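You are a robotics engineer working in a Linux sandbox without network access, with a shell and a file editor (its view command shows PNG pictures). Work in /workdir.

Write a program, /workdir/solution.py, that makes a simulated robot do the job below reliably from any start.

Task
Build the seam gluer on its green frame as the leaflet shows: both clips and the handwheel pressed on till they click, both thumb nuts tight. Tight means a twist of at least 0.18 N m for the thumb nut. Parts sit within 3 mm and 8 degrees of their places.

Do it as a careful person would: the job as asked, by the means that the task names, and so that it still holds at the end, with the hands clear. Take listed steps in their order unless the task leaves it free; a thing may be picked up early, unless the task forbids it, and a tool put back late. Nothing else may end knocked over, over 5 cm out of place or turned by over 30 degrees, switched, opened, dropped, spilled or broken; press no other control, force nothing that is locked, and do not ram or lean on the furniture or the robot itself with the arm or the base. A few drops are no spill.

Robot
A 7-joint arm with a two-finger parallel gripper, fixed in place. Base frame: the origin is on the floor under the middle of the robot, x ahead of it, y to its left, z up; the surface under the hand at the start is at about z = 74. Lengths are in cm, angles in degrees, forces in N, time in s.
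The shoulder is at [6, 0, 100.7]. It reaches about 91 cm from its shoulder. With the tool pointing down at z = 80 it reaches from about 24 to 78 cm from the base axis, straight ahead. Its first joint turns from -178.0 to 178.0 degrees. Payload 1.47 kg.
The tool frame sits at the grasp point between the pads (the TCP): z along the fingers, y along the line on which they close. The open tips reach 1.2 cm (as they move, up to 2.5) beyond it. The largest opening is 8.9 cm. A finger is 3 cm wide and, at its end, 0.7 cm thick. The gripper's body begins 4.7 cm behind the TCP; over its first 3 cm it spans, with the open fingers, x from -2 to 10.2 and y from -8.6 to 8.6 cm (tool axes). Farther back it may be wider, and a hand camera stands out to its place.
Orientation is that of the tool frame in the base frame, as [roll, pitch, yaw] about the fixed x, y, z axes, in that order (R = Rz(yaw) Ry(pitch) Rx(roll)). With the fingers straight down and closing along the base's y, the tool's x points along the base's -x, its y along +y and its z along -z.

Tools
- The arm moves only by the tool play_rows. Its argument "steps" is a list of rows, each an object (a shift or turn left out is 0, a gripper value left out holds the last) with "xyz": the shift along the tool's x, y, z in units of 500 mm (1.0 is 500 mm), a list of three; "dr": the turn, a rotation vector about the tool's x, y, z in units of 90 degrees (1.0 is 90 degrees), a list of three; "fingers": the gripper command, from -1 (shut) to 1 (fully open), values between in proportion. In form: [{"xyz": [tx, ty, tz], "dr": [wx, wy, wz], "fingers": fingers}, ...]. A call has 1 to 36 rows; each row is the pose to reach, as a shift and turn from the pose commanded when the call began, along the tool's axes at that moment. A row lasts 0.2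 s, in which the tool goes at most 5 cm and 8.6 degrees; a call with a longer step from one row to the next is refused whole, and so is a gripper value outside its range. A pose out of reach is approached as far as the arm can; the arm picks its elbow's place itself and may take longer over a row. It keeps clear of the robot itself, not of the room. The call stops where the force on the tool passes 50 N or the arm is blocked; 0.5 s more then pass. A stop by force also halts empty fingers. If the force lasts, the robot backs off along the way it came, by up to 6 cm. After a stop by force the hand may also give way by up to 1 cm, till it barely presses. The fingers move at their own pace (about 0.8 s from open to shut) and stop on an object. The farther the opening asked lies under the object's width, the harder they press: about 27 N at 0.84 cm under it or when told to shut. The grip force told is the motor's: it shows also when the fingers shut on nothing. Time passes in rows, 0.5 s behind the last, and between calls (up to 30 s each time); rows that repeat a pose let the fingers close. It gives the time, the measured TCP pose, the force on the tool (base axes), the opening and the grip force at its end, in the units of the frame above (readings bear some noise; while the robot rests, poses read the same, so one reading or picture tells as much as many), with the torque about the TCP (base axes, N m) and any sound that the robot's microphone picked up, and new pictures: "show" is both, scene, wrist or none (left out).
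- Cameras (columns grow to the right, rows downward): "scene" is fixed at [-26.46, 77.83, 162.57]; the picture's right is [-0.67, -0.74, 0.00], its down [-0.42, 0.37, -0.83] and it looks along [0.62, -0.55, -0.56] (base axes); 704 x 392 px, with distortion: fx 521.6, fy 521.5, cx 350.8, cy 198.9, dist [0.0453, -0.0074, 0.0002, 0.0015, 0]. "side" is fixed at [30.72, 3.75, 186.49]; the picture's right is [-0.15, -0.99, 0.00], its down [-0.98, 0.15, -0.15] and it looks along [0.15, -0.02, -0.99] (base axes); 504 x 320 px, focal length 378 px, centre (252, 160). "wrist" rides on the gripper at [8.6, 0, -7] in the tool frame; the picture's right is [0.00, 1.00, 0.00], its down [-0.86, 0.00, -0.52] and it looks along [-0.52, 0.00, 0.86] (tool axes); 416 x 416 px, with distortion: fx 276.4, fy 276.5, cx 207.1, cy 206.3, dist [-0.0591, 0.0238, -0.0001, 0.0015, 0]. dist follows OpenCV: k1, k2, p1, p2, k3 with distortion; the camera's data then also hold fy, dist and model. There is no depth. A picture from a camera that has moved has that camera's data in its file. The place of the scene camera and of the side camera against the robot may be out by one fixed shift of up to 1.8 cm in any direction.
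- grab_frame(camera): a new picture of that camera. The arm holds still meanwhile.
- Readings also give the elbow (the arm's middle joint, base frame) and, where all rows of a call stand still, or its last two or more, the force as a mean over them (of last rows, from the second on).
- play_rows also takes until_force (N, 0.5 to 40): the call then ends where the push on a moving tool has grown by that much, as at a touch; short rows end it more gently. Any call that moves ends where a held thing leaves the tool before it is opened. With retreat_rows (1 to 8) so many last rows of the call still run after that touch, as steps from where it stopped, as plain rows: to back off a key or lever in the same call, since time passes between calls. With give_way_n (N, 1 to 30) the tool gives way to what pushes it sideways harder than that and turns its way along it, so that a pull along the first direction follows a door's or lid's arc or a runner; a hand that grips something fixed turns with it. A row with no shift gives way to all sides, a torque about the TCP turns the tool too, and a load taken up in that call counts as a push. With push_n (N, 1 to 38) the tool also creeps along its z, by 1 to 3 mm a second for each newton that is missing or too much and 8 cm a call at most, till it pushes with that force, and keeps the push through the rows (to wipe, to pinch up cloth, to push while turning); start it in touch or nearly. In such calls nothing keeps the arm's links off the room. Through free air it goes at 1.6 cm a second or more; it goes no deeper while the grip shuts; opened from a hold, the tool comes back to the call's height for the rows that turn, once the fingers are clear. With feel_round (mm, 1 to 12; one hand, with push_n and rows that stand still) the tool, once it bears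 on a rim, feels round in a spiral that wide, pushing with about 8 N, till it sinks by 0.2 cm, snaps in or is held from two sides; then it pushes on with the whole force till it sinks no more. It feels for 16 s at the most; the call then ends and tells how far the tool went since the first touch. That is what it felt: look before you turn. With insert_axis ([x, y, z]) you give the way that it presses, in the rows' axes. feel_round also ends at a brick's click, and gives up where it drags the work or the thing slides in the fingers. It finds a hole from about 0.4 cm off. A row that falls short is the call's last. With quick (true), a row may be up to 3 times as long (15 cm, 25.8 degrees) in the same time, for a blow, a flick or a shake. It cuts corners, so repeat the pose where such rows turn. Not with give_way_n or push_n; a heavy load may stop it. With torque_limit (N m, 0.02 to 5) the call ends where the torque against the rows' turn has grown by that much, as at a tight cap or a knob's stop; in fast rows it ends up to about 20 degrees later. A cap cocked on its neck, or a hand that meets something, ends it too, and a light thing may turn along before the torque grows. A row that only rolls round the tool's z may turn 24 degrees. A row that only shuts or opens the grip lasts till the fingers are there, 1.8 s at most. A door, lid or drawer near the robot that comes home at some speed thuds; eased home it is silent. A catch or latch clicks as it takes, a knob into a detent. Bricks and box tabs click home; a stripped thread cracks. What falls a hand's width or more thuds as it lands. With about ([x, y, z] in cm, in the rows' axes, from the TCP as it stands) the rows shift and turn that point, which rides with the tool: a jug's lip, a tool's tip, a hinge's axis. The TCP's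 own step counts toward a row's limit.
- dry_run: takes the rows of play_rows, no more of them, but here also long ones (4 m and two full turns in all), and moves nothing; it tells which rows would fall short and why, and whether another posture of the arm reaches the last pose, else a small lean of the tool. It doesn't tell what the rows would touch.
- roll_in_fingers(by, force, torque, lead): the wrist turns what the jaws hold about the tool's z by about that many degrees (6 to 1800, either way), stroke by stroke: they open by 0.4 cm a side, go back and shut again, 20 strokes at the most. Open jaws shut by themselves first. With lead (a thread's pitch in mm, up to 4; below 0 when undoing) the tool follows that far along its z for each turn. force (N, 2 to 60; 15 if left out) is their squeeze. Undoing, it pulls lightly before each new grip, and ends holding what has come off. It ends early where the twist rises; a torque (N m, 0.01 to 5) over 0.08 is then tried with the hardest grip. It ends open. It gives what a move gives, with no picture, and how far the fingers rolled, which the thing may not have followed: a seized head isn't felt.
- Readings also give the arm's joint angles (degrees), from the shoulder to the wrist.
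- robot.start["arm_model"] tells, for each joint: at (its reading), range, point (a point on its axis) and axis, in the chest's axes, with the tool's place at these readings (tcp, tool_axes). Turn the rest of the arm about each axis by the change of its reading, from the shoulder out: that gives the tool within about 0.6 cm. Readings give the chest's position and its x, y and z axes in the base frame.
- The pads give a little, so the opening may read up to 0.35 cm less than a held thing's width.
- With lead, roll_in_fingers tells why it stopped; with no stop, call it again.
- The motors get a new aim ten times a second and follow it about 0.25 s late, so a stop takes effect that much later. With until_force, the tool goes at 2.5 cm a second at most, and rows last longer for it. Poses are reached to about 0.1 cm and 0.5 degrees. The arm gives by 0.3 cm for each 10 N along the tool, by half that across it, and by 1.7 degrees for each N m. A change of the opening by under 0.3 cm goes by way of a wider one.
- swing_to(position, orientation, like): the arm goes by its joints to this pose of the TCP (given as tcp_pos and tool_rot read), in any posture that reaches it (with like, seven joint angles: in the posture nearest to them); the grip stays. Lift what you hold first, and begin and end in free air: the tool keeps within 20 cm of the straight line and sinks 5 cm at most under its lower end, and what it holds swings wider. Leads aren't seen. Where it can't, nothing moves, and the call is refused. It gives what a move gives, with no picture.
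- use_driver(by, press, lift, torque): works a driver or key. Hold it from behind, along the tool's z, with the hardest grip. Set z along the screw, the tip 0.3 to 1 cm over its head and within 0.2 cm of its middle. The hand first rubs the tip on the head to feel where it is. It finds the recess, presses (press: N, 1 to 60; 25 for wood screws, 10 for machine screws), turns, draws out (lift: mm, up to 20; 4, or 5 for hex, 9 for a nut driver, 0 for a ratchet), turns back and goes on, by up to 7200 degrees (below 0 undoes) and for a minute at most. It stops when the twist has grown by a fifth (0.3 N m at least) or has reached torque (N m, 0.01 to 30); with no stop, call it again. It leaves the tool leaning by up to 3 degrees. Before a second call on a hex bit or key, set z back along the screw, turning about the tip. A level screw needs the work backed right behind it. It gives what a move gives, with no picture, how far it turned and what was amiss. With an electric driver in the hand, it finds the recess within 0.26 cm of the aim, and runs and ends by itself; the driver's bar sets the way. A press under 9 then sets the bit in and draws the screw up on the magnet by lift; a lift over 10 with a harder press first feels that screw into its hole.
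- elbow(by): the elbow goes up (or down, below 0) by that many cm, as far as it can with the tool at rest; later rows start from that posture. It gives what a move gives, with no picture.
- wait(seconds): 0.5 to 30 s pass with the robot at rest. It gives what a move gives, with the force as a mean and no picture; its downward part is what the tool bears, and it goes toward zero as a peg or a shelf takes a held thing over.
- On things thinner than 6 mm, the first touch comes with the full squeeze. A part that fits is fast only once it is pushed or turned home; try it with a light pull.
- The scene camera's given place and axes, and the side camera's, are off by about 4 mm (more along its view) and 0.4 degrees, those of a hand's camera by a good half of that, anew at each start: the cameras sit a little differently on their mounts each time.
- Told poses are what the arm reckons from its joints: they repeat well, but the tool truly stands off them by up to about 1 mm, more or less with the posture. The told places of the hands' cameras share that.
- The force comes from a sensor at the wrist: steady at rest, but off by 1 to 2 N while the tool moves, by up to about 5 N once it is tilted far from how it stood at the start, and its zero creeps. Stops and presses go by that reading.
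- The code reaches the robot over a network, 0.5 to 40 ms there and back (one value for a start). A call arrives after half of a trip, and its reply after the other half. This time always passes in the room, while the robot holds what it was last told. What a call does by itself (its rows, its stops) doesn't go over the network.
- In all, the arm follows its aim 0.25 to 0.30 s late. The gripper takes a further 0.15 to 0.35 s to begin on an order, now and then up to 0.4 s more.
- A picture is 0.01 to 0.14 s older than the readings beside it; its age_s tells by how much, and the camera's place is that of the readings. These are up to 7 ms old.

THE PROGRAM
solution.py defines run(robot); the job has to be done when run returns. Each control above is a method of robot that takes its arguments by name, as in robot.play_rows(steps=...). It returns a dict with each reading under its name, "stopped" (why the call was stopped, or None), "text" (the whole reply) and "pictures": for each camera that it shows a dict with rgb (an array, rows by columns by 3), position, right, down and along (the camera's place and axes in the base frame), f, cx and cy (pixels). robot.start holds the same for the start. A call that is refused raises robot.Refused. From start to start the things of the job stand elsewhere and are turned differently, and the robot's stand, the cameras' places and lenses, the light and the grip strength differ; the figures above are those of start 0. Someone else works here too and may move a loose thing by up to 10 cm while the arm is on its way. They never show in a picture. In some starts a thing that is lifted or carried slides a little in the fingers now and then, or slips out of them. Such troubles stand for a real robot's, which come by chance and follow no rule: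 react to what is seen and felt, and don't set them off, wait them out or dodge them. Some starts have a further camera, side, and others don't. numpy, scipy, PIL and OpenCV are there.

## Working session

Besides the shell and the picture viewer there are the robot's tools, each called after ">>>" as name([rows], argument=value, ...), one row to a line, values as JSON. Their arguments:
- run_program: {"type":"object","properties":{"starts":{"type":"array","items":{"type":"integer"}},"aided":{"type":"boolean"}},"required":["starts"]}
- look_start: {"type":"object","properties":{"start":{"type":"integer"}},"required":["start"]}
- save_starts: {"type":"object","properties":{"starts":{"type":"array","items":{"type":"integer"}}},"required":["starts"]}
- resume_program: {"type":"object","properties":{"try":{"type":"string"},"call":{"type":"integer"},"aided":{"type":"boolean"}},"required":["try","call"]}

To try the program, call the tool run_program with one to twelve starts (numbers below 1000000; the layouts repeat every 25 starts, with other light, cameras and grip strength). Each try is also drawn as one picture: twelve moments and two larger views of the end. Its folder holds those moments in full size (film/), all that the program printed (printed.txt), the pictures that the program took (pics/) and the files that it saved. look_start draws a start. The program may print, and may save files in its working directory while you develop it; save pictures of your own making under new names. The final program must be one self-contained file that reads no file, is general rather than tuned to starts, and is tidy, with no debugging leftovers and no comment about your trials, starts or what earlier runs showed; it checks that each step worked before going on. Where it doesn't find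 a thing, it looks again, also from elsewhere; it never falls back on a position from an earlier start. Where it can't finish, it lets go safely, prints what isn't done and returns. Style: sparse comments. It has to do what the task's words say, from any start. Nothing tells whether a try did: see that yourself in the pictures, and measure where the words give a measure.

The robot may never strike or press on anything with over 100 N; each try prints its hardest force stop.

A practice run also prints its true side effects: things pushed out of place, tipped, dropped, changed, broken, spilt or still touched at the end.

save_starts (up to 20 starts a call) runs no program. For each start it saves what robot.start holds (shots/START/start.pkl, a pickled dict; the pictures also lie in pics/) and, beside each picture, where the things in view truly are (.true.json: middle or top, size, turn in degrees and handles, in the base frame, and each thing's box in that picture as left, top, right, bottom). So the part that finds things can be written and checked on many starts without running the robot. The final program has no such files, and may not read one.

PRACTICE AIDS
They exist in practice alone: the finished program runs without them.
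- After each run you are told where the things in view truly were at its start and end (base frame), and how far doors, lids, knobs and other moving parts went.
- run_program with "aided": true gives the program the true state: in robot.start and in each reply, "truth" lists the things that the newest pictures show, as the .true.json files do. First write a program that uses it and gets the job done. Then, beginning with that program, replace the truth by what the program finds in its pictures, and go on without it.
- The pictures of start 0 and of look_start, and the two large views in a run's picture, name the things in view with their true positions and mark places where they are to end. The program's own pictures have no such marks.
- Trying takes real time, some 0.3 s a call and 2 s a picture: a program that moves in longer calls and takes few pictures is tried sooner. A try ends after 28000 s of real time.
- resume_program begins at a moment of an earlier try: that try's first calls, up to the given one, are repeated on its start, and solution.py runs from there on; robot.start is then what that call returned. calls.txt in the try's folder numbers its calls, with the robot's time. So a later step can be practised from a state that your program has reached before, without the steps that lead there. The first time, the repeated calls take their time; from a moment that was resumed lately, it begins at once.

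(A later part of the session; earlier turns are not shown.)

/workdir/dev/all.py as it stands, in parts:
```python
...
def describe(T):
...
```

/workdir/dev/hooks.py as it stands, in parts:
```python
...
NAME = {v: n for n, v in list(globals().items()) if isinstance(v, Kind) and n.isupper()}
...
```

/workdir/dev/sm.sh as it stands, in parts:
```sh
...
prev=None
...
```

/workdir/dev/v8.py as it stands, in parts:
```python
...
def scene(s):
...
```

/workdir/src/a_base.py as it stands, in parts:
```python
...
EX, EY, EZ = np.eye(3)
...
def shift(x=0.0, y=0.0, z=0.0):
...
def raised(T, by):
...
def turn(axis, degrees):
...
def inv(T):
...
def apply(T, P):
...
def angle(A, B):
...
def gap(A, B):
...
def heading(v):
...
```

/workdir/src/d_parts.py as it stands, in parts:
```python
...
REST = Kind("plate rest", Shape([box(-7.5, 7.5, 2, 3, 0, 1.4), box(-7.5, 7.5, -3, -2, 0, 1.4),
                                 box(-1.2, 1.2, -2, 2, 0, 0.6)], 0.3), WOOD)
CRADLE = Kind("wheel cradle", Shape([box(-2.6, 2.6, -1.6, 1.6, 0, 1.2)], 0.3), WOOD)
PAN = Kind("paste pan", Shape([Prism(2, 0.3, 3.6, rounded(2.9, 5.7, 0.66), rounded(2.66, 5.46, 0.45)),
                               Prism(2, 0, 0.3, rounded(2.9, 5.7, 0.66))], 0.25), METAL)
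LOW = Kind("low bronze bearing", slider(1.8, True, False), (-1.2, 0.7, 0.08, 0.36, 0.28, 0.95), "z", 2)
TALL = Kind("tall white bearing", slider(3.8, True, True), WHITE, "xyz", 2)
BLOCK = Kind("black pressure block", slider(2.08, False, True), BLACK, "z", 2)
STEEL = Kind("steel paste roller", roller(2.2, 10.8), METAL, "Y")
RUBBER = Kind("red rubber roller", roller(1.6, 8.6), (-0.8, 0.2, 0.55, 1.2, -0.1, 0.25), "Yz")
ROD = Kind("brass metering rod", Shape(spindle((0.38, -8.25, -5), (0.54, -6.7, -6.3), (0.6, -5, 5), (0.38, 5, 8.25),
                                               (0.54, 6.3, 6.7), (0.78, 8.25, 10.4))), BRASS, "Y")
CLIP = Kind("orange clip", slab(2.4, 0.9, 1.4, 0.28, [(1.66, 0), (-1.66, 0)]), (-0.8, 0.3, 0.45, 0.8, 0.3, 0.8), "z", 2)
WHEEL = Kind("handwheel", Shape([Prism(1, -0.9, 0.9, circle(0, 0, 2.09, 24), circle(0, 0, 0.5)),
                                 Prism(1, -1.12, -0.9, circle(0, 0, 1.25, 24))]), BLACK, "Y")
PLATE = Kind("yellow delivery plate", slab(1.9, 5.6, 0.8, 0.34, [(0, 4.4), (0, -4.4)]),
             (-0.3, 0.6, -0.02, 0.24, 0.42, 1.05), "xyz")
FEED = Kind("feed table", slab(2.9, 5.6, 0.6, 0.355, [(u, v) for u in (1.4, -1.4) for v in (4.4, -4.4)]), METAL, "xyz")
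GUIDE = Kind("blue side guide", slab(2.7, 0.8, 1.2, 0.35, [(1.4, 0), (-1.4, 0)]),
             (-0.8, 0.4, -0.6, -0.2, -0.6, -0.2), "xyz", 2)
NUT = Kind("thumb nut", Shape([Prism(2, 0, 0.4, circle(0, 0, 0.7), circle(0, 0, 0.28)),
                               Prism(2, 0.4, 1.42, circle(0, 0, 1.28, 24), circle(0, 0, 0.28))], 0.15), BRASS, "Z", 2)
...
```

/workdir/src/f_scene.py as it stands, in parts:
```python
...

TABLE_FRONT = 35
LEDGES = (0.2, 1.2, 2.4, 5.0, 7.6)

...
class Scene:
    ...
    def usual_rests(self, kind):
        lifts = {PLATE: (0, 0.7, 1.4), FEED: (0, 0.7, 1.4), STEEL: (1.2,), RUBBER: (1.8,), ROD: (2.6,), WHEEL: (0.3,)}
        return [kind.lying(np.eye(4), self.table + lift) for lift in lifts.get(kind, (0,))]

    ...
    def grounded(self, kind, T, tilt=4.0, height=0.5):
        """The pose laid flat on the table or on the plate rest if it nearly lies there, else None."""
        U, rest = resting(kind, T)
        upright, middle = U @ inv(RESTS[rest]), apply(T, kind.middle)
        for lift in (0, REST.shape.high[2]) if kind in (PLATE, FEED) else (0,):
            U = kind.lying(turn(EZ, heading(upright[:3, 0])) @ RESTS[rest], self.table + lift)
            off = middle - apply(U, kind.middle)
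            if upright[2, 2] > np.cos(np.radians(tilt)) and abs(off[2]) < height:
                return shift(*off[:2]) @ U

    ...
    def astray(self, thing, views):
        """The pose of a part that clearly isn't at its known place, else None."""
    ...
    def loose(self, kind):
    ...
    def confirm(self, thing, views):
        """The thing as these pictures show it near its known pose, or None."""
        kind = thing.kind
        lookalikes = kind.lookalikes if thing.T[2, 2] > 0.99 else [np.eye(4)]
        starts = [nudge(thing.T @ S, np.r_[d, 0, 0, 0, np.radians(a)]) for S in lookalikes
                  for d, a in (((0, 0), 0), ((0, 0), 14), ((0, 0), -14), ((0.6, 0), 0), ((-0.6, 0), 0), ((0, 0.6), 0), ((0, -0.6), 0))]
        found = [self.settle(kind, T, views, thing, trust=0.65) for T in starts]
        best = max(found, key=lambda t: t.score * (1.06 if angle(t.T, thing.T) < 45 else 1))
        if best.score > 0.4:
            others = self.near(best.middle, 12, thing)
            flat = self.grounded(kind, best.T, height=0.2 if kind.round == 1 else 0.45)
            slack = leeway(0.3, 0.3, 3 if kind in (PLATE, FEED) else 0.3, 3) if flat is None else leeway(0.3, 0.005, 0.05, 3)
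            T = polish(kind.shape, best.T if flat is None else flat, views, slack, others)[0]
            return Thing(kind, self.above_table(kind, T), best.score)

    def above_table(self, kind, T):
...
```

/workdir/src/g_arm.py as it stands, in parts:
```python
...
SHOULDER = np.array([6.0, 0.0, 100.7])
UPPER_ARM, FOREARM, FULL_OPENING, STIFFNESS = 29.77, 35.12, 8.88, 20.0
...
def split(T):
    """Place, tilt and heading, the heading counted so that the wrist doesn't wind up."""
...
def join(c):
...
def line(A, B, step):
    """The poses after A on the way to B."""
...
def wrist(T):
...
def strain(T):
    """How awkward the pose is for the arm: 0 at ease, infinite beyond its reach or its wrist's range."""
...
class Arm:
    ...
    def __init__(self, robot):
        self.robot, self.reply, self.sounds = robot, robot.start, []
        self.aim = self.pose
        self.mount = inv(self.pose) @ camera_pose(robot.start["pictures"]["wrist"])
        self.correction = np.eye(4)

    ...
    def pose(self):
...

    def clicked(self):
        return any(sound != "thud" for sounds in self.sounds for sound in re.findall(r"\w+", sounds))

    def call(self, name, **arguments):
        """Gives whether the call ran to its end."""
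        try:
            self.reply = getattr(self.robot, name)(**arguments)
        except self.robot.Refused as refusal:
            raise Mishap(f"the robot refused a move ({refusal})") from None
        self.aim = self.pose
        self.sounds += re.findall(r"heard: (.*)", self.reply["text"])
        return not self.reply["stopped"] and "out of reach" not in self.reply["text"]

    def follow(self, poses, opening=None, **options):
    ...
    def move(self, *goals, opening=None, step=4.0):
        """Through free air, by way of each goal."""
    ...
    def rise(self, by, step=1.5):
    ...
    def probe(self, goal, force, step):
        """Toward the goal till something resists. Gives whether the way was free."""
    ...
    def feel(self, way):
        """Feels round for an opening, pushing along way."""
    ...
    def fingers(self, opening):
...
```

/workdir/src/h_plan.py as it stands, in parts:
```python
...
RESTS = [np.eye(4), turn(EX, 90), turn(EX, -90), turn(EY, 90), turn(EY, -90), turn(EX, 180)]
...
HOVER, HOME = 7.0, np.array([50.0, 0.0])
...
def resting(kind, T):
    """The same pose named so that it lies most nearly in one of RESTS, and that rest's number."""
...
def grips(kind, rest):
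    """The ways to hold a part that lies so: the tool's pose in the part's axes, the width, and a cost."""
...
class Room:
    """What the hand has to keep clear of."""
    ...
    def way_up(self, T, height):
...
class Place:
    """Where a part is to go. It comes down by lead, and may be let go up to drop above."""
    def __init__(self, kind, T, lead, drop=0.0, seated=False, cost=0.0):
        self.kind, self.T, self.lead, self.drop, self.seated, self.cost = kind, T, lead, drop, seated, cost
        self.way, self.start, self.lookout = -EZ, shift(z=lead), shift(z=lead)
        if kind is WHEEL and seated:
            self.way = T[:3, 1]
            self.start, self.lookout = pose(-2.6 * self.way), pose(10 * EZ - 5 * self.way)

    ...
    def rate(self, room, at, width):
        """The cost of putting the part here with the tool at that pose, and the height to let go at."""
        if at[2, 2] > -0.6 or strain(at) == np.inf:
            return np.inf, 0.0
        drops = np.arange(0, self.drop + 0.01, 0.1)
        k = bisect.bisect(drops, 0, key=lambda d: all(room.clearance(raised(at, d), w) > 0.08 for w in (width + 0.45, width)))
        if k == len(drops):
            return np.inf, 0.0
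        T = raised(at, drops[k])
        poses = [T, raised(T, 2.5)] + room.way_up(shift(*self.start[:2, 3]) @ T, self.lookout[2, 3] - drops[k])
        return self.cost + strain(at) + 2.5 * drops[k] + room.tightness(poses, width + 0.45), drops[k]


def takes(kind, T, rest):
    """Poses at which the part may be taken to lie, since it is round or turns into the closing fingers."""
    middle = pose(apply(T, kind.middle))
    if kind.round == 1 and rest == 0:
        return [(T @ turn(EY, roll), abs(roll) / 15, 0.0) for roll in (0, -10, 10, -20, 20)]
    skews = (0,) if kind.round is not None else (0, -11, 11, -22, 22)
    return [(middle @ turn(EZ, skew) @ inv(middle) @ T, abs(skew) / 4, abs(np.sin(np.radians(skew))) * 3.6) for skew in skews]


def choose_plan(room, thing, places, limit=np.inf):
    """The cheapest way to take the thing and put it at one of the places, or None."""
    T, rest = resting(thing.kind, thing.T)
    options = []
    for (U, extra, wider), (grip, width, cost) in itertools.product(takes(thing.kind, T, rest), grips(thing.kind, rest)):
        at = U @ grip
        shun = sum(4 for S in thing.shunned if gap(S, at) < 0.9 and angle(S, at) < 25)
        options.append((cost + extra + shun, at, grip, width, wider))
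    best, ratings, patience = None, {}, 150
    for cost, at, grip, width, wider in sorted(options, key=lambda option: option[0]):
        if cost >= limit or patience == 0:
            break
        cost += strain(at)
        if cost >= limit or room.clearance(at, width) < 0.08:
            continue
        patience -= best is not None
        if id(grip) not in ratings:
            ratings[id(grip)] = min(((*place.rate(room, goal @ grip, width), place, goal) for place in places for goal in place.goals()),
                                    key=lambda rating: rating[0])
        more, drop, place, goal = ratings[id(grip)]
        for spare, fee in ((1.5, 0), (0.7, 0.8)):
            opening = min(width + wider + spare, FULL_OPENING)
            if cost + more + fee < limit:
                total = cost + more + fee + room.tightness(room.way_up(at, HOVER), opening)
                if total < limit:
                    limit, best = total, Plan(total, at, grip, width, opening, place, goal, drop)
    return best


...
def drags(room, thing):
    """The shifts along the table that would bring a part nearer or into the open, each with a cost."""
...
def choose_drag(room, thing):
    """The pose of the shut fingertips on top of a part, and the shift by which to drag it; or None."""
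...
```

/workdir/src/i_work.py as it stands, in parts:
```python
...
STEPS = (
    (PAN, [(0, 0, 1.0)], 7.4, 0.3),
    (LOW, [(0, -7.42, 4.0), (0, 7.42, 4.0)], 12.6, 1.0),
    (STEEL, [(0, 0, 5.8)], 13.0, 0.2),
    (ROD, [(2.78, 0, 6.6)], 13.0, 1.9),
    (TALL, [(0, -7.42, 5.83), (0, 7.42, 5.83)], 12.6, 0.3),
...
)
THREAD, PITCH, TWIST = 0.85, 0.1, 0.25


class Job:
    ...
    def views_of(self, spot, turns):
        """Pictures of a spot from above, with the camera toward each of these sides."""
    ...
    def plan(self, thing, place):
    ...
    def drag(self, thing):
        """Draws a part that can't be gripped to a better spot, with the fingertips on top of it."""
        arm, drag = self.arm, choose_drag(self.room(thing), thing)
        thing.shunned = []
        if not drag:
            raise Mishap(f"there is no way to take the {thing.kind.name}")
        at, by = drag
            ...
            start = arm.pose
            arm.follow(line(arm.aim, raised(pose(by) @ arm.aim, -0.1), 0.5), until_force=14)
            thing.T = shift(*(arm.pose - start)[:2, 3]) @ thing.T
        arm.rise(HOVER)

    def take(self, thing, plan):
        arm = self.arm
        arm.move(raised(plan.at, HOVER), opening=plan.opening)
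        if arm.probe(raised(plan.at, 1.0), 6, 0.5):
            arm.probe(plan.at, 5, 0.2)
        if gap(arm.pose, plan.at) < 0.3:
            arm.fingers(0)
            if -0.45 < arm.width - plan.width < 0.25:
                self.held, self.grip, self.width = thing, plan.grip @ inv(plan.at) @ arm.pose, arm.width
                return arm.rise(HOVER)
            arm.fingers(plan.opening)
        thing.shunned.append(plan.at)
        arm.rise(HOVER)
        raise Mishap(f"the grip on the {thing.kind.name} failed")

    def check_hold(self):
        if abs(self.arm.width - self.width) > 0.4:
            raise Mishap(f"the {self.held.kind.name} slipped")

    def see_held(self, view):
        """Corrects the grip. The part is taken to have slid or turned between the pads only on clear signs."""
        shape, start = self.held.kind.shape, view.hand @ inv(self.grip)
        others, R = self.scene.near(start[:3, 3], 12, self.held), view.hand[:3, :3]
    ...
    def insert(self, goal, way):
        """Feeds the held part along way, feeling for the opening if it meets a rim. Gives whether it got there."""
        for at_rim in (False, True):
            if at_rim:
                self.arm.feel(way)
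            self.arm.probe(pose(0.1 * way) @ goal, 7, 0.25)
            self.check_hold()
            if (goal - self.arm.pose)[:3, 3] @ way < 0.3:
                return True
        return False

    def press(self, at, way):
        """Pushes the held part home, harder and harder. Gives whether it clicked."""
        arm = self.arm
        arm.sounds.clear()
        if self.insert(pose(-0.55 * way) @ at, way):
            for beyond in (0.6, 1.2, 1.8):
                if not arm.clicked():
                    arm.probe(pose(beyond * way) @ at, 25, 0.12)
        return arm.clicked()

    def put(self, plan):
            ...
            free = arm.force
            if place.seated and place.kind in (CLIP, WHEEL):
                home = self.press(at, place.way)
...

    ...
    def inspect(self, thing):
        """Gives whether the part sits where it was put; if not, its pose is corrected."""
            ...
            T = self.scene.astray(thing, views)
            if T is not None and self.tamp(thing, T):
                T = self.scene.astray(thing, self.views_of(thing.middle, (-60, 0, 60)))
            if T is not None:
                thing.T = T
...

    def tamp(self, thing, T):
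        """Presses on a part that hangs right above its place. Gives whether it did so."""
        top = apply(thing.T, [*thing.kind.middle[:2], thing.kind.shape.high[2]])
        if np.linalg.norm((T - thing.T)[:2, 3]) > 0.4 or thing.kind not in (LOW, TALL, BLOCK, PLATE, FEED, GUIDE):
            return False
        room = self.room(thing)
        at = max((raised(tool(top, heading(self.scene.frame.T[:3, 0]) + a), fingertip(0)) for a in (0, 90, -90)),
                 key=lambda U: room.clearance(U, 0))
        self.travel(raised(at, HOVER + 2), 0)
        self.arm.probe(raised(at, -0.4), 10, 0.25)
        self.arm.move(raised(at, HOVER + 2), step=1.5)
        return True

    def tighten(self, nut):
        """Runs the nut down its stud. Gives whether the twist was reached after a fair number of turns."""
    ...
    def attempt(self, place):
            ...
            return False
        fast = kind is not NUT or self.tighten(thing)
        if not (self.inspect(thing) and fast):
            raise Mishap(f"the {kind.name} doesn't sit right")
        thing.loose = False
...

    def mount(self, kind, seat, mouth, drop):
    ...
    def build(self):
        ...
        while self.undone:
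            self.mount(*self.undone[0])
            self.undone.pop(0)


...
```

```bash
cd /workdir; bash dev/sm.sh 017_start6 "MOUNT LOW" 200 | sed -n '1,/MOUNT WHEEL/p' | grep -v "confirm\|aim" | cut -c1-180 | head -70
```

```text
##### /workdir/runs/017_start6
== MOUNT LOW (0, -7.42, 4.0) after call 48 real 233 robot 126
 plan LOW at [55.77 14.78 74.83] cost 2.9 pick [-1.24 21.51 3.81] yaw -64.9 tilt [0. 0.] w1.92 put yaw -0.1 tilt [0. -0.] drop 0.3 direct
 held 0.72 slid [-0.04 0. -0.] 0.3 | firm [-0.08 0.01 -0.] | loose 0.74 [0. 0.01 -0.08] 0.9 T-E [0.03 -0.01 0.12]
 inspect ASTRAY 0.66 free 0.79 [-0.43 0.02 0.83] 18.4 T-E [0.04 0.06 0.07]
 inspect ok 0.75 free 0.74 [-0. 0.04 -0.04] 0.8 T-E [0.04 0.06 0.07]
== MOUNT LOW (0, 7.42, 4.0) after call 67 real 292 robot 182
 plan LOW at [72.23 13.62 74.83] cost 2.9 pick [15.22 20.38 3.81] yaw 55.9 tilt [0. 0.] w1.92 put yaw -0.1 tilt [0. -0.] drop 0.3 direct
 held 0.79 slid [-0.04 0.01 -0.] 0.1 | firm [-0.08 0.02 -0.] | loose 0.80 [-0.05 0.02 -0.04] 0.3 T-E [0.08 0.02 0.05]
 inspect ok 0.72 free 0.73 [-0.06 0.03 0.26] 6.9 T-E [0.01 0.02 0.07]
== MOUNT STEEL (0, 0, 5.8) after call 82 real 348 robot 234
 plan STEEL at [49.35 -31.31 77.39] cost 1.2 pick [-7.58 -23.5 5.32] yaw -90.2 tilt [0.2 -0.] w4.43 put yaw -90.1 tilt [0. -0.] drop 0.0 direct
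 held 0.62 slid [-0. 0.02 -0.] 0.2 | firm [-0.01 0.04 -0.] | loose 0.64 [-0.02 0.03 -0.09] 0.7 T-E [0.09 -0.01 0.07]
 inspect ok 0.77 free 0.77 [0.08 -0.04 -0.06] 0.0 T-E [0.13 0.04 0.07]
== MOUNT ROD (2.78, 0, 6.6) after call 97 real 391 robot 276
 plan ROD at [63.33 -29.18 77.32] cost 5.4 pick [6.39 -23.52 5.54] yaw -90.2 tilt [0.3 -0.] w1.21 put yaw -90.1 tilt [0. -0.] drop 1.2 direct
 held 0.62 slid [-0.23 -0.05 -0.] 0.2 | firm [-0.23 -0.05 -0.] | loose 0.72 [-0.02 -0.05 -0.32] 2.1 T-E [0.02 0.05 0.12]
 inspect ok 0.78 free 0.77 [0.04 -0.04 0.04] 0.4 T-E [0.04 0.07 0.07]
== MOUNT TALL (0, -7.42, 5.83) after call 112 real 433 robot 313
 plan TALL at [37.66 0.62 75.83] cost 0.0 pick [-19.33 7.32 4.71] yaw 85.9 tilt [0. -0.] w1.92 put yaw -0.1 tilt [0. -0.] drop 0.0 direct
 held 0.73 slid [-0.04 0.02 -0.] 0.0 | firm [-0.08 0.05 -0.01] | loose 0.79 [0.03 0.05 -0.12] 0.4 T-E [0.09 -0.04 0.16]
 inspect ok 0.80 free 0.80 [0.11 -0.01 0.08] 0.6 T-E [0.04 -0.04 0.04]
== MOUNT TALL (0, 7.42, 5.83) after call 126 real 490 robot 369
 plan TALL at [71.56 24.75 75.83] cost 0.0 pick [14.53 31.52 4.71] yaw 88.4 tilt [0. 0.] w1.92 put yaw -0.1 tilt [0. -0.] drop 0.0 direct
 held 0.74 slid [0.08 0.02 0.] 0.3 | firm [0.16 0.03 0.01] | loose 0.78 [0.03 0.03 0.16] 0.5 T-E [-0.06 0.05 -0.18]
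 inspect ok 0.83 free 0.83 [0.05 -0.01 0.07] 0.7 T-E [0.01 0.02 0.04]
== MOUNT RUBBER (0, 0, 9.6) after call 142 real 548 robot 426
 plan RUBBER at [56.84 -30.25 77.47] cost 0.0 pick [-0.09 -23.51 4.82] yaw -90.2 tilt [-0.5 0.] w3.22 put yaw -90.1 tilt [0. -0.] drop 0.0 direct
 held 0.62 slid [-0.02 0.02 -0.] 0.2 | firm [-0.03 0.03 -0.] | loose 0.63 [-0.01 0.03 -0.02] 0.2 T-E [0.09 0.03 0.01]
 inspect ok 0.75 free 0.74 [-0.02 0.04 -0.09] 0.6 T-E [0.03 0.04 0.07]
== MOUNT BLOCK (0, -7.42, 9.67) after call 158 real 583 robot 460
 plan BLOCK at [48.14 11.82 74.97] cost 0.6 pick [-8.87 18.54 3.64] yaw 22.5 tilt [-0. -0.] w1.92 put yaw -0.1 tilt [0. -0.] drop 0.0 direct
 held 0.62 slid [-0.02 -0.02 0.] 0.1 | firm [-0.03 -0.04 0.] | loose 0.63 [-0.13 -0.04 0.11] 0.1 T-E [0.08 0.05 0.1]
 inspect ok 0.79 free 0.79 [0.01 0.02 -0.09] 0.9 T-E [0.04 0.06 0.06]
== MOUNT BLOCK (0, 7.42, 9.67) after call 173 real 628 robot 504
 plan BLOCK at [77.52 21.96 74.97] cost 5.5 pick [20.16 29.08 4.08] yaw 133.5 tilt [-21.8 -20.7] w1.92 put yaw -0.1 tilt [0.1 30.] drop 0.0 direct
 held 0.70 slid [-0.02 0.03 0.01] 0.4 | firm [-0.04 0.06 0.03] | loose 0.68 [-0.12 0.05 0.14] 0.4 T-E [0.08 0.07 0.02]
 inspect ok 0.83 free 0.84 [-0.1 0. -0.09] 0.5 T-E [0.01 0.02 0.06]
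== MOUNT CLIP (0, -7.42, 11.83) after call 188 real 673 robot 547
 plan CLIP at [40. -22.45 74.63] cost 0.1 pick [-16.95 -15.75 2.44] yaw -48.9 tilt [0. 0.] w4.80 put yaw -90.1 tilt [0. -0.] drop 0.0 direct
 held 0.75 slid [-0.03 0.02 0.] 0.2 | firm [-0.06 0.05 0.] | loose 0.76 [-0.07 0.05 0.02] 1.1
 #201 t400 play 9 {'until_force': 25} -> [-0.03 -7.43 14.17] yaw -89.8 F[-7.8 2.7 12.1] w4.80 heard: snap
 inspect ok 0.89 free 0.89 [-0.04 0.02 -0.02] 0.9
== MOUNT CLIP (0, 7.42, 11.83) after call 205 real 699 robot 572
 plan CLIP at [65.88 -47.65 74.63] cost 7.1 pick [8.2 -40.3 2.91] yaw -37.4 tilt [-18.2 -23.8] w4.80 put yaw -90.1 tilt [-30. 0.1] drop 0.0 direct
 held 0.31 slid [0.21 -0. 0.12] 0.4 | firm [0.21 -0. 0.12] | loose 0.37 [-0.17 -0.06 0.03] 15.9 T-E [0.15 0.34 0.04]
 held 0.30 slid [0.4 -0.06 -0.89] 22.1 | firm [-0.05 0.02 -0.03] | loose 0.75 [0.4 -0.06 -0.89] 22.1 T-E [0.03 0.07 0.18]
 held 0.74 slid [-0.01 0. -0.] 0.2 | firm [-0.02 0. -0.] | loose 0.77 [-0.01 -0. 0.] 2.1 T-E [0. 0.01 0.15]
 #230 t446 play 9 {'until_force': 25} -> [-0.05 7.97 14.11] yaw -89.5 F[-7.2 0.5 9.9] w4.80 heard: snap
 inspect ok 0.86 free 0.86 [-0.03 -0.04 -0.04] 0.8 T-E [0.01 0.02 0.04]
== MOUNT WHEEL (0, -10.32, 5.8) after call 234 real 748 robot 618
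```

```bash
cd /workdir; sed -n '/MOUNT PLATE/,/#326 /p' runs/017_start10/log.txt | grep -v "look$" | sed 's/  */ /g; s/\[ /[/g; s/ \]/]/g' | cut -c1-200 | grep -v "w8.88" | head -48
```

```text
== MOUNT PLATE (6.2, 0, 7.0) after call 260 real 785 robot 641
 plan PLATE at [70.53 47.32 74.44] NONE
 confirm 0.70 moved [-0.05 -0. -0.03] 0.5 T-E [-0.08 -0.02 -0.01]
 plan PLATE at [70.48 47.32 74.41] NONE
 DRAG PLATE
 #267 t517 play 11 -> [13.02 43.79 10.15] yaw 126.4 tilt [15. -20.1] F[0.1 -0.1 0.8] w0.00 q[44 -51 48 -71] 
 #268 t521 play 12 {'until_force': 6} -> [13. 43.88 4.2] yaw 126.2 tilt [15.1 -20.1] F[-0.3 0.1 0.8] w0.00 q[41 -52 43 -69] 
 #269 t524 play 16 {'until_force': 3} -> [13.03 43.88 3.21] yaw 126.3 tilt [15. -20.1] F[-0.4 0. 1.5] w0.00 q[41 -52 42 -69] stopped in row 13: '
 #270 t530 play 27 {'until_force': 14} -> [15.31 31.03 3.2] yaw 126.3 tilt [15. -20.1] F[0. -0.5 3.3] w0.00 q[41 -52 33 -73] 
 #271 t532 play 5 -> [15.29 31.04 10.15] yaw 126.3 tilt [15. -20.1] F[0. 0.1 0.6] w0.00 q[45 -48 39 -76] 
 #272 t534 play 8 -> [15.26 31.07 19.49] yaw 126.3 tilt [15. -20.1] F[-0.1 0. 0.4] w0.00 q[51 -44 50 -79] 
 plan PLATE at [72.75 34.47 74.41] cost 9.2 pick [15.79 30.67 3.] yaw 94.4 tilt [37.9 2.9] w3.80 G[-0. -0.53 3.] put [-23.39 -25.89 3.] yaw -90.0 tilt [-38. 0.] drop 0.0 STAGE
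 #273 t537 play 9 -> [15.81 30.66 9.93] yaw 94.5 tilt [37.6 2.8] F[0.2 -0.7 0.7] w6.68 q[57 -20 60 -72] 
 confirm LOST
 MISHAP the yellow delivery plate isn't where it was
 #275 t539 play 8 -> [15.8 30.71 19.47] yaw 94.5 tilt [37.6 2.8] F[-0.2 -0.2 0.5] w6.68 q[58 -17 71 -70] 
 LOOK FOR PLATE
 stray [15.25 34.61 0.1] r[0.2 -2.3 25.7] 0.71 T-E [-0.14 -0.07 -0.11];
 stray [15.32 34.64 0.18] r[0.3 -3.9 25.7] 0.68 T-E [-0.2 -0.09 -0.19];
 plan PLATE at [72.3 37.89 74.59] cost 8.5 pick [15.15 34.21 3.18] yaw 94.7 tilt [29.6 -1.6] w3.80 G[-0. -0.43 3.01] put [-23.39 -25.99 3.01] yaw -90.0 tilt [-30. 0.] drop 0.0 STAGE
 #290 t561 play 6 -> [15.11 34.18 10.22] yaw 95.0 tilt [29.8 -1.2] F[-0.1 -0.1 1.1] w6.68 q[54 -27 58 -65] 
 confirm 0.94 moved [-0.21 -0.02 -0.18] 3.9 T-E [0. -0.07 -0.01]
 plan PLATE at [72.1 37.87 74.41] cost 9.5 pick [15.13 34.08 3.] yaw 93.7 tilt [37.9 2.5] w3.80 G[-0. -0.53 3.] put [-23.39 -25.89 3.] yaw -90.0 tilt [-38. 0.] drop 0.0 STAGE
 #292 t563 play 2 -> [15.14 34.1 10.01] yaw 93.5 tilt [37.9 2.2] F[-0.1 -0.1 0.5] w6.68 q[59 -22 58 -69] 
 #293 t566 play 13 {'until_force': 6} -> [15.09 34.08 3.92] yaw 93.5 tilt [37.9 2.2] F[-0.3 0.1 1.] w6.68 q[57 -23 54 -72] 
 #294 t568 play 6 {'until_force': 5} -> [15.1 34.08 2.96] yaw 93.5 tilt [37.9 2.2] F[-0.3 0.2 0.5] w6.68 q[57 -23 54 -72] 
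 #295 t570 play 2 -> [15.19 34.05 3.11] yaw 93.3 tilt [37.8 2.5] F[-0.3 -0.1 3.2] w4.20 q[57 -22 55 -72] 
 #296 t572 play 2 -> [15.14 34.05 3.02] yaw 93.3 tilt [37.8 2.5] F[-0.5 0.1 1.1] w6.68 q[57 -22 55 -72] 
 #297 t573 play 5 -> [15.15 34.06 9.99] yaw 93.3 tilt [37.8 2.4] F[-0.4 -0.3 0.7] w6.68 q[58 -21 59 -69] 
 MISHAP the grip on the yellow delivery plate failed
 #298 t576 play 8 -> [15.13 34.05 19.47] yaw 93.8 tilt [37.8 2.7] F[-0.3 0. 0.6] w6.68 q[58 -18 70 -67] 
 plan PLATE at [72.1 37.87 74.41] cost 10.0 pick [15.13 34.08 3.] yaw -86.3 tilt [37.9 2.5] w3.80 G[-0. -0.53 3.] put [-22.86 -26.43 3.] yaw -0.0 tilt [0. 38.] drop 0.0 STAGE
 #299 t581 play 24 -> [15.09 34.06 9.92] yaw -86.2 tilt [38. 2.4] F[-0.4 0. 0.5] w6.68 q[33 8 57 100] 
 confirm 0.71 moved [-0.08 0.02 -0.] 4.6 T-E [-0.01 0.01 -0.01]
 plan PLATE at [72.01 37.89 74.41] cost 9.2 pick [15. 34.09 3.] yaw -90.9 tilt [38. -0.6] w3.80 G[-0. -0.53 3.] put [-22.86 -26.43 3.] yaw -0.0 tilt [0. 38.] drop 0.0 STAGE
 #301 t583 play 2 -> [15. 34.1 9.94] yaw -90.7 tilt [38.1 -0.6] F[-0.7 -0.1 0.4] w6.68 q[33 9 50 103] 
 #302 t586 play 12 {'until_force': 6} -> [14.96 34.1 3.97] yaw -90.6 tilt [38.1 -0.5] F[-0.5 -0.3 1.] w6.64 q[32 9 46 100] 
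 #303 t588 play 6 {'until_force': 5} -> [14.95 34.11 2.92] yaw -90.6 tilt [38.1 -0.5] F[-0.5 -0.2 0.4] w6.68 q[32 9 46 99] 
 #304 t590 play 2 -> [15.01 34.08 3.09] yaw -90.9 tilt [38.2 -0.7] F[-0.4 0.1 3.4] w4.20 q[32 9 46 99] 
 #305 t591 play 2 -> [15.01 34.09 2.98] yaw -90.9 tilt [38.2 -0.7] F[-0.8 -0.2 0.6] w6.68 q[32 9 46 99] 
 #306 t593 play 5 -> [14.95 34.12 9.94] yaw -91.0 tilt [38.2 -0.8] F[-0.5 -0.3 0.7] w6.68 q[32 10 50 102] 
 MISHAP the grip on the yellow delivery plate failed
 #307 t595 play 8 -> [14.93 34.15 19.46] yaw -91.0 tilt [38.1 -0.7] F[-0.1 -0.4 0.5] w6.68 q[31 11 60 107] 
 plan PLATE at [72.01 37.89 74.41] cost 12.6 pick [15. 34.09 3.] yaw 89.1 tilt [38. -0.6] w3.80 G[-0. -0.53 3.] put [-23.39 -25.89 3.] yaw -90.0 tilt [-38. 0.] drop 0.0 STAGE
 #308 t601 play 25 -> [14.97 34.07 10.03] yaw 89.2 tilt [37.8 -0.7] F[-0.2 -0.1 0.6] w6.68 q[60 -26 53 -62] 
 confirm LOST
 MISHAP the yellow delivery plate isn't where it was
 #310 t603 play 8 -> [14.99 34.09 19.57] yaw 89.1 tilt [37.8 -0.7] F[-0.6 0.1 0.6] w6.68 q[62 -22 62 -60] 
```

```bash
cd /workdir/dev; cat p1.py; echo ------; cat v9.py; echo -----; cat all.py; ls; ls ../shots | head -30
```

```text
from all import *
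for s in map(int,sys.argv[1:]):
    V=views(s,True); Tf=pickle.load(open(f'../data/c{s}.pkl','rb'))[0]; F=[Flat(v,v.on_level([[207,170]],74)[0],42) for v in V[:8]]
    S=Scene(Tf[2,3]); S.frame=Thing(FRAME,Tf); S.things=[S.frame]; S.find_borders(F)
    S.things+=[Thing(globals()[n],T) for n,T in pickle.load(open(f'../data/t{s}.pkl','rb'))]; S.add_holders(V)
    J=Job.__new__(Job); J.scene=S; J.held=None; out=[]; t00=time.time()
    for kind,seats,mouth,drop in STEPS:
        for seat in seats:
            place=Place(kind,Tf@shift(*seat),mouth+1-seat[2],drop,True)
            if not S.loose(kind): out.append(NAME[kind]+' LACK'); continue
            thing=min(S.loose(kind),key=lambda t:gap(t.T,place.T)); txt=NAME[kind][:3]
            for _ in range(3):
                t0=time.time()
                try: p=J.plan(thing,place)
                except Mishap: txt+=f' NONE@{thing.middle.round(0)}'; break
                if len(sys.argv)==2: print(NAME[kind],f'r {np.linalg.norm((thing.middle-SHOULDER)[:2]):.0f} cost {p.cost:.1f} pick',describe(p.at),f'w {p.width:.1f} op {p.opening:.1f} G',p.grip[:3,3].round(2),'put',describe(p.goal@p.grip),f'drop {p.drop:.1f}','direct' if p.place is place else p.goal[:3,3].round(0),f'{time.time()-t0:.1f}s')
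                txt+=f' {p.cost:.0f}'+('' if p.place is place else '>'); thing.T=p.goal; thing.regrips+=1
                if p.place is place: break
            thing.T=place.T; thing.loose=False; out.append(txt)
    print(s,f'{time.time()-t00:.0f}s',', '.join(out),flush=True)
------
from v8 import *
for s,k in ((0,BLOCK),(10,PLATE),(6,FEED),(4,GUIDE),(8,NUT),(11,CLIP),(7,TALL)):
    S,V=scene(s); t=max(S.loose(k),key=lambda t:t.middle[0]); t.T=S.above_table(k,t.T)
    if s==0: S.things=[x for x in S.things if x.kind not in (LOW,PAN)]
    J=Job.__new__(Job); J.scene=S; J.held=None; st=[x for x in STEPS if x[0] is k][0]; place=Place(k,S.frame.T@shift(*st[1][0]),st[2]+1-st[1][0][2],st[3],True)
    p=J.plan(t,place); t0=time.time(); r=choose_drag(Room(S,t),t); print(s,k.name,t.middle,'plan',p and round(p.cost,1),f'{time.time()-t0:.0f}s')
    if r:
        t.T=pose(r[1])@t.T; p=J.plan(t,place); print('    push',r[0][:3,3],describe(r[0]),r[0][:3,2],'by',r[1],'then',p and round(p.cost,1))
-----
from truth import *
NAME={v:n for n,v in list(globals().items()) if isinstance(v,Kind) and n.isupper()}
def describe(T):
    c=split(T); return f"yaw {c[6]:.0f} tilt {np.degrees(np.linalg.norm(c[3:6])):.0f}"
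all.py
build.py
e1.py
e2.py
e3.py
e4.py
frame.pkl
g_fing.py
g_fix.py
g_frame.py
g_parts.py
geo.py
gfit.py
hooks.py
lg.sh
mont.py
mosaic.py
o1
o2
p1.py
p2.py
q.py
rv.py
sm.sh
survey.py
t1.py
t10.py
t11.py
t2.py
t3.py
t4.py
t4b.py
t5.py
t6.py
t7.py
t8.py
t9.py
truth.py
v1.py
v10.py
v11.py
v12.py
v13.py
v2.py
v3.py
v4.py
v5.py
v6.py
v7.py
v8.py
v9.py
xlib.py
0
1
10
11
2
3
4
5
6
7
8
9
```

```bash
cd /workdir && python - <<'EOF'
import re
def sub(f, a, b, n=1):
    s = open(f).read(); assert s.count(a) >= 1, (f, a); open(f, 'w').write(s.replace(a, b) if n == 0 else s.replace(a, b, n))

# arm: sounds
sub('src/g_arm.py', '''    def clicked(self):
        return any(sound != "thud" for sounds in self.sounds for sound in re.findall(r"\\w+", sounds))

''', '')
sub('src/g_arm.py', '''self.robot, self.reply, self.sounds = robot, robot.start, []''', '''self.robot, self.reply, self.heard = robot, robot.start, collections.Counter()''')
sub('src/g_arm.py', '''        self.sounds += re.findall(r"heard: (.*)", self.reply["text"])
''', '''        self.heard.update(re.findall(r"\\w+", " ".join(re.findall(r"heard: (.*)", self.reply["text"]))))
''')

# plan: no skewed grips, room for pressing the wheel
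sub('src/h_plan.py', '''def takes(kind, T, rest):
    """Poses at which the part may be taken to lie, since it is round or turns into the closing fingers."""
    middle = pose(apply(T, kind.middle))
    if kind.round == 1 and rest == 0:
        return [(T @ turn(EY, roll), abs(roll) / 15, 0.0) for roll in (0, -10, 10, -20, 20)]
    skews = (0,) if kind.round is not None else (0, -11, 11, -22, 22)
    return [(middle @ turn(EZ, skew) @ inv(middle) @ T, abs(skew) / 4, abs(np.sin(np.radians(skew))) * 3.6) for skew in skews]


''', '')
sub('src/h_plan.py', '''    options = []
    for (U, extra, wider), (grip, width, cost) in itertools.product(takes(thing.kind, T, rest), grips(thing.kind, rest)):
        at = U @ grip
        shun = sum(4 for S in thing.shunned if gap(S, at) < 0.9 and angle(S, at) < 25)
        options.append((cost + extra + shun, at, grip, width, wider))
    best, ratings, patience = None, {}, 150
    for cost, at, grip, width, wider in sorted(options, key=lambda option: option[0]):''', '''    rolls, options = (0, -10, 10, -20, 20) if thing.kind.round == 1 and rest == 0 else (0,), []
    for roll, (grip, width, cost) in itertools.product(rolls, grips(thing.kind, rest)):
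        at = T @ turn(EY, roll) @ grip
        shun = sum(4 for S in thing.shunned if gap(S, at) < 0.9 and angle(S, at) < 25)
        options.append((cost + abs(roll) / 15 + shun, at, grip, width))
    best, ratings, patience = None, {}, 150
    for cost, at, grip, width in sorted(options, key=lambda option: option[0]):''')
sub('src/h_plan.py', 'min(width + wider + spare, FULL_OPENING)', 'min(width + spare, FULL_OPENING)')
sub('src/h_plan.py', '''        poses = [T, raised(T, 2.5)] + room.way_up(''', '''        poses = [pose(self.beyond * self.way) @ T, raised(T, 2.5)]
        poses += room.way_up(''')
sub('src/h_plan.py', '''        self.way, self.start, self.lookout = -EZ, shift(z=lead), shift(z=lead)
        if kind is WHEEL and seated:
            self.way = T[:3, 1]
''', '''        self.way, self.beyond, self.start, self.lookout = -EZ, 0.0, shift(z=lead), shift(z=lead)
        if kind is WHEEL and seated:
            self.way, self.beyond = T[:3, 1], 0.9
''')

# scene: the wheel's height on its cradle
sub('src/f_scene.py', 'WHEEL: (0.3,)}', 'WHEEL: (CRADLE_LIFT,)}')
sub('src/f_scene.py', 'TABLE_FRONT = 35\n', 'TABLE_FRONT, CRADLE_LIFT = 35, 0.44\n')
sub('src/f_scene.py', '''        """The pose laid flat on the table or on the plate rest if it nearly lies there, else None."""
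        U, rest = resting(kind, T)
        upright, middle = U @ inv(RESTS[rest]), apply(T, kind.middle)
        for lift in (0, REST.shape.high[2]) if kind in (PLATE, FEED) else (0,):
''', '''        """The pose laid flat on the table or on the part's holder if it nearly lies there, else None."""
        U, rest = resting(kind, T)
        upright, middle = U @ inv(RESTS[rest]), apply(T, kind.middle)
        cradled = kind is WHEEL and any(t.kind is CRADLE and gap(t.T, T) < 3 for t in self.things)
        for lift in (0, REST.shape.high[2]) if kind in (PLATE, FEED) else (CRADLE_LIFT * cradled,):
''')
sub('src/f_scene.py', 'height=0.2 if kind.round == 1 else 0.45)', 'height=0.2 if kind in (STEEL, RUBBER, ROD) else 0.45)')

# work
sub('src/i_work.py', '''            arm.follow(line(arm.aim, raised(pose(by) @ arm.aim, -0.1), 0.5), until_force=14)
''', '''            arm.rise(-0.35, step=0.1)
            arm.probe(pose(by) @ raised(start, -0.35), 14, 0.5)
''')
sub('src/i_work.py', '''        for at_rim in (False, True):
            if at_rim:
                self.arm.feel(way)
            self.arm.probe(pose(0.1 * way) @ goal, 7, 0.25)
            self.check_hold()
            if (goal - self.arm.pose)[:3, 3] @ way < 0.3:
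                return True
        return False

    def press(self, at, way):
        """Pushes the held part home, harder and harder. Gives whether it clicked."""
        arm = self.arm
        arm.sounds.clear()
        if self.insert(pose(-0.55 * way) @ at, way):
            for beyond in (0.6, 1.2, 1.8):
                if not arm.clicked():
                    arm.probe(pose(beyond * way) @ at, 25, 0.12)
        return arm.clicked()
''', '''        arm = self.arm
        for at_rim in (False, True):
            if at_rim:
                arm.feel(way)
            if (goal - arm.pose)[:3, 3] @ way > 0:
                arm.probe(pose(0.1 * way) @ goal, 7, 0.25)
            self.check_hold()
            if (goal - arm.pose)[:3, 3] @ way < 0.3:
                return True
        return False

    def press(self, at, way):
        """Pushes the held part home, harder and harder. Gives whether it clicked; it also sounds as it comes off."""
        arm, sound = self.arm, CLICKS[self.held.kind]
        arm.heard[sound] = 0
        if self.insert(pose(-0.55 * way) @ at, way):
            for beyond in (0.6, 1.2, 1.8):
                if arm.heard[sound] % 2 == 0:
                    arm.probe(pose(beyond * way) @ at, 25, 0.12)
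        return arm.heard.pop(sound) % 2 == 1
''')
sub('src/i_work.py', 'if place.seated and place.kind in (CLIP, WHEEL):', 'if place.seated and place.kind in CLICKS:')
sub('src/i_work.py', 'THREAD, PITCH, TWIST = 0.85, 0.1, 0.25\n', 'THREAD, PITCH, TWIST = 0.85, 0.1, 0.25\nCLICKS = {CLIP: "snap", WHEEL: "pop"}\n')
sub('src/i_work.py', '''            if T is not None and self.tamp(thing, T):
                T = self.scene.astray(thing, self.views_of(thing.middle, (-60, 0, 60)))
''', '''            hangs = T is not None and np.linalg.norm((T - thing.T)[:2, 3]) < 0.4
            if hangs and thing.kind in (LOW, TALL, BLOCK, PLATE, FEED, GUIDE):
                self.tamp(thing, 10)
                T = self.scene.astray(thing, self.views_of(thing.middle, (-60, 0, 60)))
''')
sub('src/i_work.py', '''    def tamp(self, thing, T):
        """Presses on a part that hangs right above its place. Gives whether it did so."""
        top = apply(thing.T, [*thing.kind.middle[:2], thing.kind.shape.high[2]])
        if np.linalg.norm((T - thing.T)[:2, 3]) > 0.4 or thing.kind not in (LOW, TALL, BLOCK, PLATE, FEED, GUIDE):
            return False
        room = self.room(thing)
''', '''    def tamp(self, thing, force):
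        """Presses a part down into its place with the shut fingertips."""
        top = np.r_[thing.middle[:2], apply(thing.T, thing.kind.shape.wire)[:, 2].max()]
        room = self.room(thing)
''')
sub('src/i_work.py', '''        self.arm.probe(raised(at, -0.4), 10, 0.25)
        self.arm.move(raised(at, HOVER + 2), step=1.5)
        return True
''', '''        self.arm.probe(raised(at, -force / STIFFNESS), force, 0.25)
        self.arm.move(raised(at, HOVER + 2), step=1.5)

    def mind_clips(self):
        """A snap after the clips are on means that one has come loose; then both are pressed again."""
        if self.arm.heard[CLICKS[CLIP]]:
            for thing in self.scene.things:
                if thing.kind is CLIP and not thing.loose:
                    self.tamp(thing, 22)
            self.arm.heard[CLICKS[CLIP]] = 0
''')
sub('src/i_work.py', '''        fast = kind is not NUT or self.tighten(thing)
        if not (self.inspect(thing) and fast):
''', '''        fast = kind is not NUT or self.tighten(thing)
        if kind not in CLICKS and not (self.inspect(thing) and fast):
''')
sub('src/i_work.py', '''            self.mount(*self.undone[0])
''', '''            self.mount(*self.undone[0])
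            self.mind_clips()
''')
EOF
grep -n "sounds\|clicked" src/*.py dev/hooks.py; cd dev; export OMP_NUM_THREADS=1; cat v8.py | head -30
```

```text
src/i_work.py:241:        """Pushes the held part home, harder and harder. Gives whether it clicked; it also sounds as it comes off."""
from all import *
def scene(s):
    V=views(s,True); Tf=pickle.load(open(f'../data/c{s}.pkl','rb'))[0]; F=[Flat(v,v.on_level([[207,170]],74)[0],42) for v in V[:8]]
    S=Scene(Tf[2,3]); S.frame=Thing(FRAME,Tf); S.things=[S.frame]; S.find_borders(F)
    S.things+=[Thing(globals()[n],T) for n,T in pickle.load(open(f'../data/t{s}.pkl','rb'))]; S.add_holders(V); return S,V
if __name__=='__main__':
    S,V=scene(0); print(S.frame.T[:3,3],[(round(heading(T[:3,0])),s.low,s.high) for s,T in S.borders])
    t=max(S.loose(BLOCK),key=lambda t:t.middle[0]); print(t.middle,heading(t.T[:3,0]),heading(t.middle-SHOULDER),apply(inv(S.frame.T),t.middle))
    S.things=[x for x in S.things if x.kind is not LOW]; room=Room(S,t); c=collections.Counter()
    for (U,e,w),(g,width,cost) in itertools.product(takes(BLOCK,t.T,0),grips(BLOCK,0)):
        at=U@g
        if strain(at)<np.inf: c[describe(at),round(room.clearance(at,width),1)]+=1
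    print(c)
    ims=[draw(v,[(BLOCK.shape,t.T)],2) for v in V[:8] if v.shows(t.middle[None])[0]]; cv2.imwrite('../out/m.png',np.hstack(ims[:2]))
    for s in range(12):
        print(s,sorted([(round(float(np.linalg.norm((o['centre']-SHOULDER)[:2]))),k.name[:8]) for k,U,o in truths(s)])[-3:])
```

```bash
cd /workdir/dev; cat > p3.py <<'EOF'
from v8 import *
seed=int(sys.argv[1]); rng=np.random.default_rng(seed)
for s in map(int,sys.argv[2:]):
    S,V=scene(s); Tf=S.frame.T
    for t in S.things:
        if t.loose:
            if seed and t.kind not in (STEEL,RUBBER,ROD,WHEEL,PLATE,FEED,PAN): t.T=pose(t.middle)@turn(EZ,rng.uniform(0,360))@pose(-t.middle)@t.T
            g=S.grounded(t.kind,t.T,height=0.45 if t.kind.round!=1 or t.kind is WHEEL else 0.1); t.T=S.above_table(t.kind,t.T if g is None else g)
    J=Job.__new__(Job); J.scene=S; J.held=None; out=[]; t00=time.time()
    for kind,seats,mouth,drop in STEPS:
        for seat in seats:
            place=Place(kind,Tf@shift(*seat),mouth+1-seat[2],drop,True)
            if not S.loose(kind): out.append(NAME[kind]+' LACK'); continue
            thing=min(S.loose(kind),key=lambda t:gap(t.T,place.T)); txt=NAME[kind][:3]; odd=False
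            for _ in range(5):
                p=J.plan(thing,place)
                if not p:
                    d=choose_drag(Room(S,thing),thing); odd=True
                    if not d: txt+=f' DEAD@{thing.middle.round(0)}'; break
                    txt+=f' drag@{thing.middle[:2].round(0)}{d[1][:2].round(0)}/{describe(d[0]).split()[-1]}'; thing.T=pose(d[1])@thing.T; continue
                tilt=int(describe(p.at).split()[-1]); odd|=tilt>24 or p.place is not place or kind is WHEEL
                txt+=f' {p.cost:.0f}/{tilt}'+('' if p.place is place else '>')+(f'/{describe(p.goal@p.grip).split()[-1]}' if kind is WHEEL else ''); thing.T=p.goal; thing.regrips+=1
                if p.place is place: break
            thing.T=place.T; thing.loose=False
            if odd: out.append(txt)
    print(s,f'{time.time()-t00:.0f}s',', '.join(out),flush=True)
EOF
export OMP_NUM_THREADS=1; (timeout 550 python p3.py 0 0 1 2 3 4 5 > ../out/a.txt 2>&1 &  timeout 550 python p3.py 0 6 7 8 9 10 11 > ../out/b.txt 2>&1; wait); cat ../out/a.txt ../out/b.txt
```

```text
0 28s LOW drag@[82. 21.][-13.   0.]/25 3/0, BLO DEAD@[88. 20. 75.], CLIP LACK, WHE 6/20/0
1 14s WHE 6/10/0, NUT 2/30
2 16s TAL 4/38, WHE 6/10/0
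3 17s BLO 4/38, WHE 6/10/0, GUI 0/0> 1/0
4 13s CLI 5/38, WHE 5/10/0, GUI 6/45> 1/0
5 16s LOW 5/38, WHE 6/20/0, PLA 5/45> 2/0
6 20s BLO 1/12> 1/0, CLI drag@[ 66. -48.][-12.   4.]/25 1/0, WHE 6/20/0, GUI 6/45> 1/0
7 14s TAL 3/45> 0/0, CLI 2/30, WHE 2/38>/38 2/0/0
8 14s WHE 6/20/0, NUT 5/45
9 13s ROD LACK, CLI drag@[ 79. -38.][-2. 13.]/33 1/12, WHE 5/10/0, NUT 2/30
10 17s WHE 5/10/0, PLA drag@[71. 47.][ -2. -13.]/25 3/0, NUT 6/30
11 15s CLI 4/45, WHE 6/20/0, PLA 7/38
```

```bash
cd /workdir/dev; cat > v14.py <<'EOF'
from v8 import *
S,V=scene(0); t=max(S.loose(BLOCK),key=lambda t:t.middle[0]); print(t.middle,heading(t.T[:3,0]),[(NAME[x.kind],x.middle.round(1)) for x in S.things if np.linalg.norm(x.middle-t.middle)<20])
print([(round(heading(T[:3,0])),s.low,s.high) for s,T in S.borders], apply(inv(S.frame.T),t.middle), S.table)
S.things=[x for x in S.things if x.kind not in (LOW,PAN,TALL)]
for T in (t.T, S.above_table(BLOCK,t.T), S.grounded(BLOCK,t.T)):
    t.T=T; room=Room(S,t); print(t.middle, len(list(drags(room,t)))); r=choose_drag(room,t); print(r and (r[0][:3,3],describe(r[0]),r[0][:3,2],r[1],strain(r[0]),np.linalg.norm(wrist(r[0])-SHOULDER)))
EOF
export OMP_NUM_THREADS=1; python v14.py
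```

```text
[87.676 20.389 74.972] 107.99644822235946 [('LOW', array([81.7, 21.2, 74.8])), ('BLOCK', array([87.7, 20.4, 75. ]))]
[(-2, array([ 17.5, -18.4,  -1. ]), array([78.5, 24.4, 27. ])), (-4, array([16.25, 54.1 , -1.  ]), array([ 77.25, 107.  ,  27.  ])), (-4, array([16.5, 50.1, -1. ]), array([ 77.5, 106. ,  27. ])), (-3, array([17.5, 48.1, -1. ]), array([ 78.5, 106. ,  27. ])), (-3, array([17.75, 45.6 , -1.  ]), array([ 78.75, 104.  ,  27.  ])), (6, array([20. , 55.1, -1. ]), array([ 81., 108.,  27.])), (-90, array([ 46.5, -99. ,  -1. ]), array([107.5,  99. ,  80. ]))] [30.665 27.08   1.028] 73.94110698085427
[87.676 20.389 74.972] 31
(array([87.041, 21.386, 78.556]), 'yaw 44 tilt 45', array([ 0.68 , -0.195, -0.707]), array([-13.,   0.,   0.]), np.float64(1.1410687602710254), np.float64(63.641068760271025))
[87.676 20.389 74.983] 31
(array([87.041, 21.386, 78.567]), 'yaw 44 tilt 45', array([ 0.68 , -0.195, -0.707]), array([-13.,   0.,   0.]), np.float64(1.1396467037693228), np.float64(63.63964670376932))
[87.676 20.389 74.981] 31
None
```

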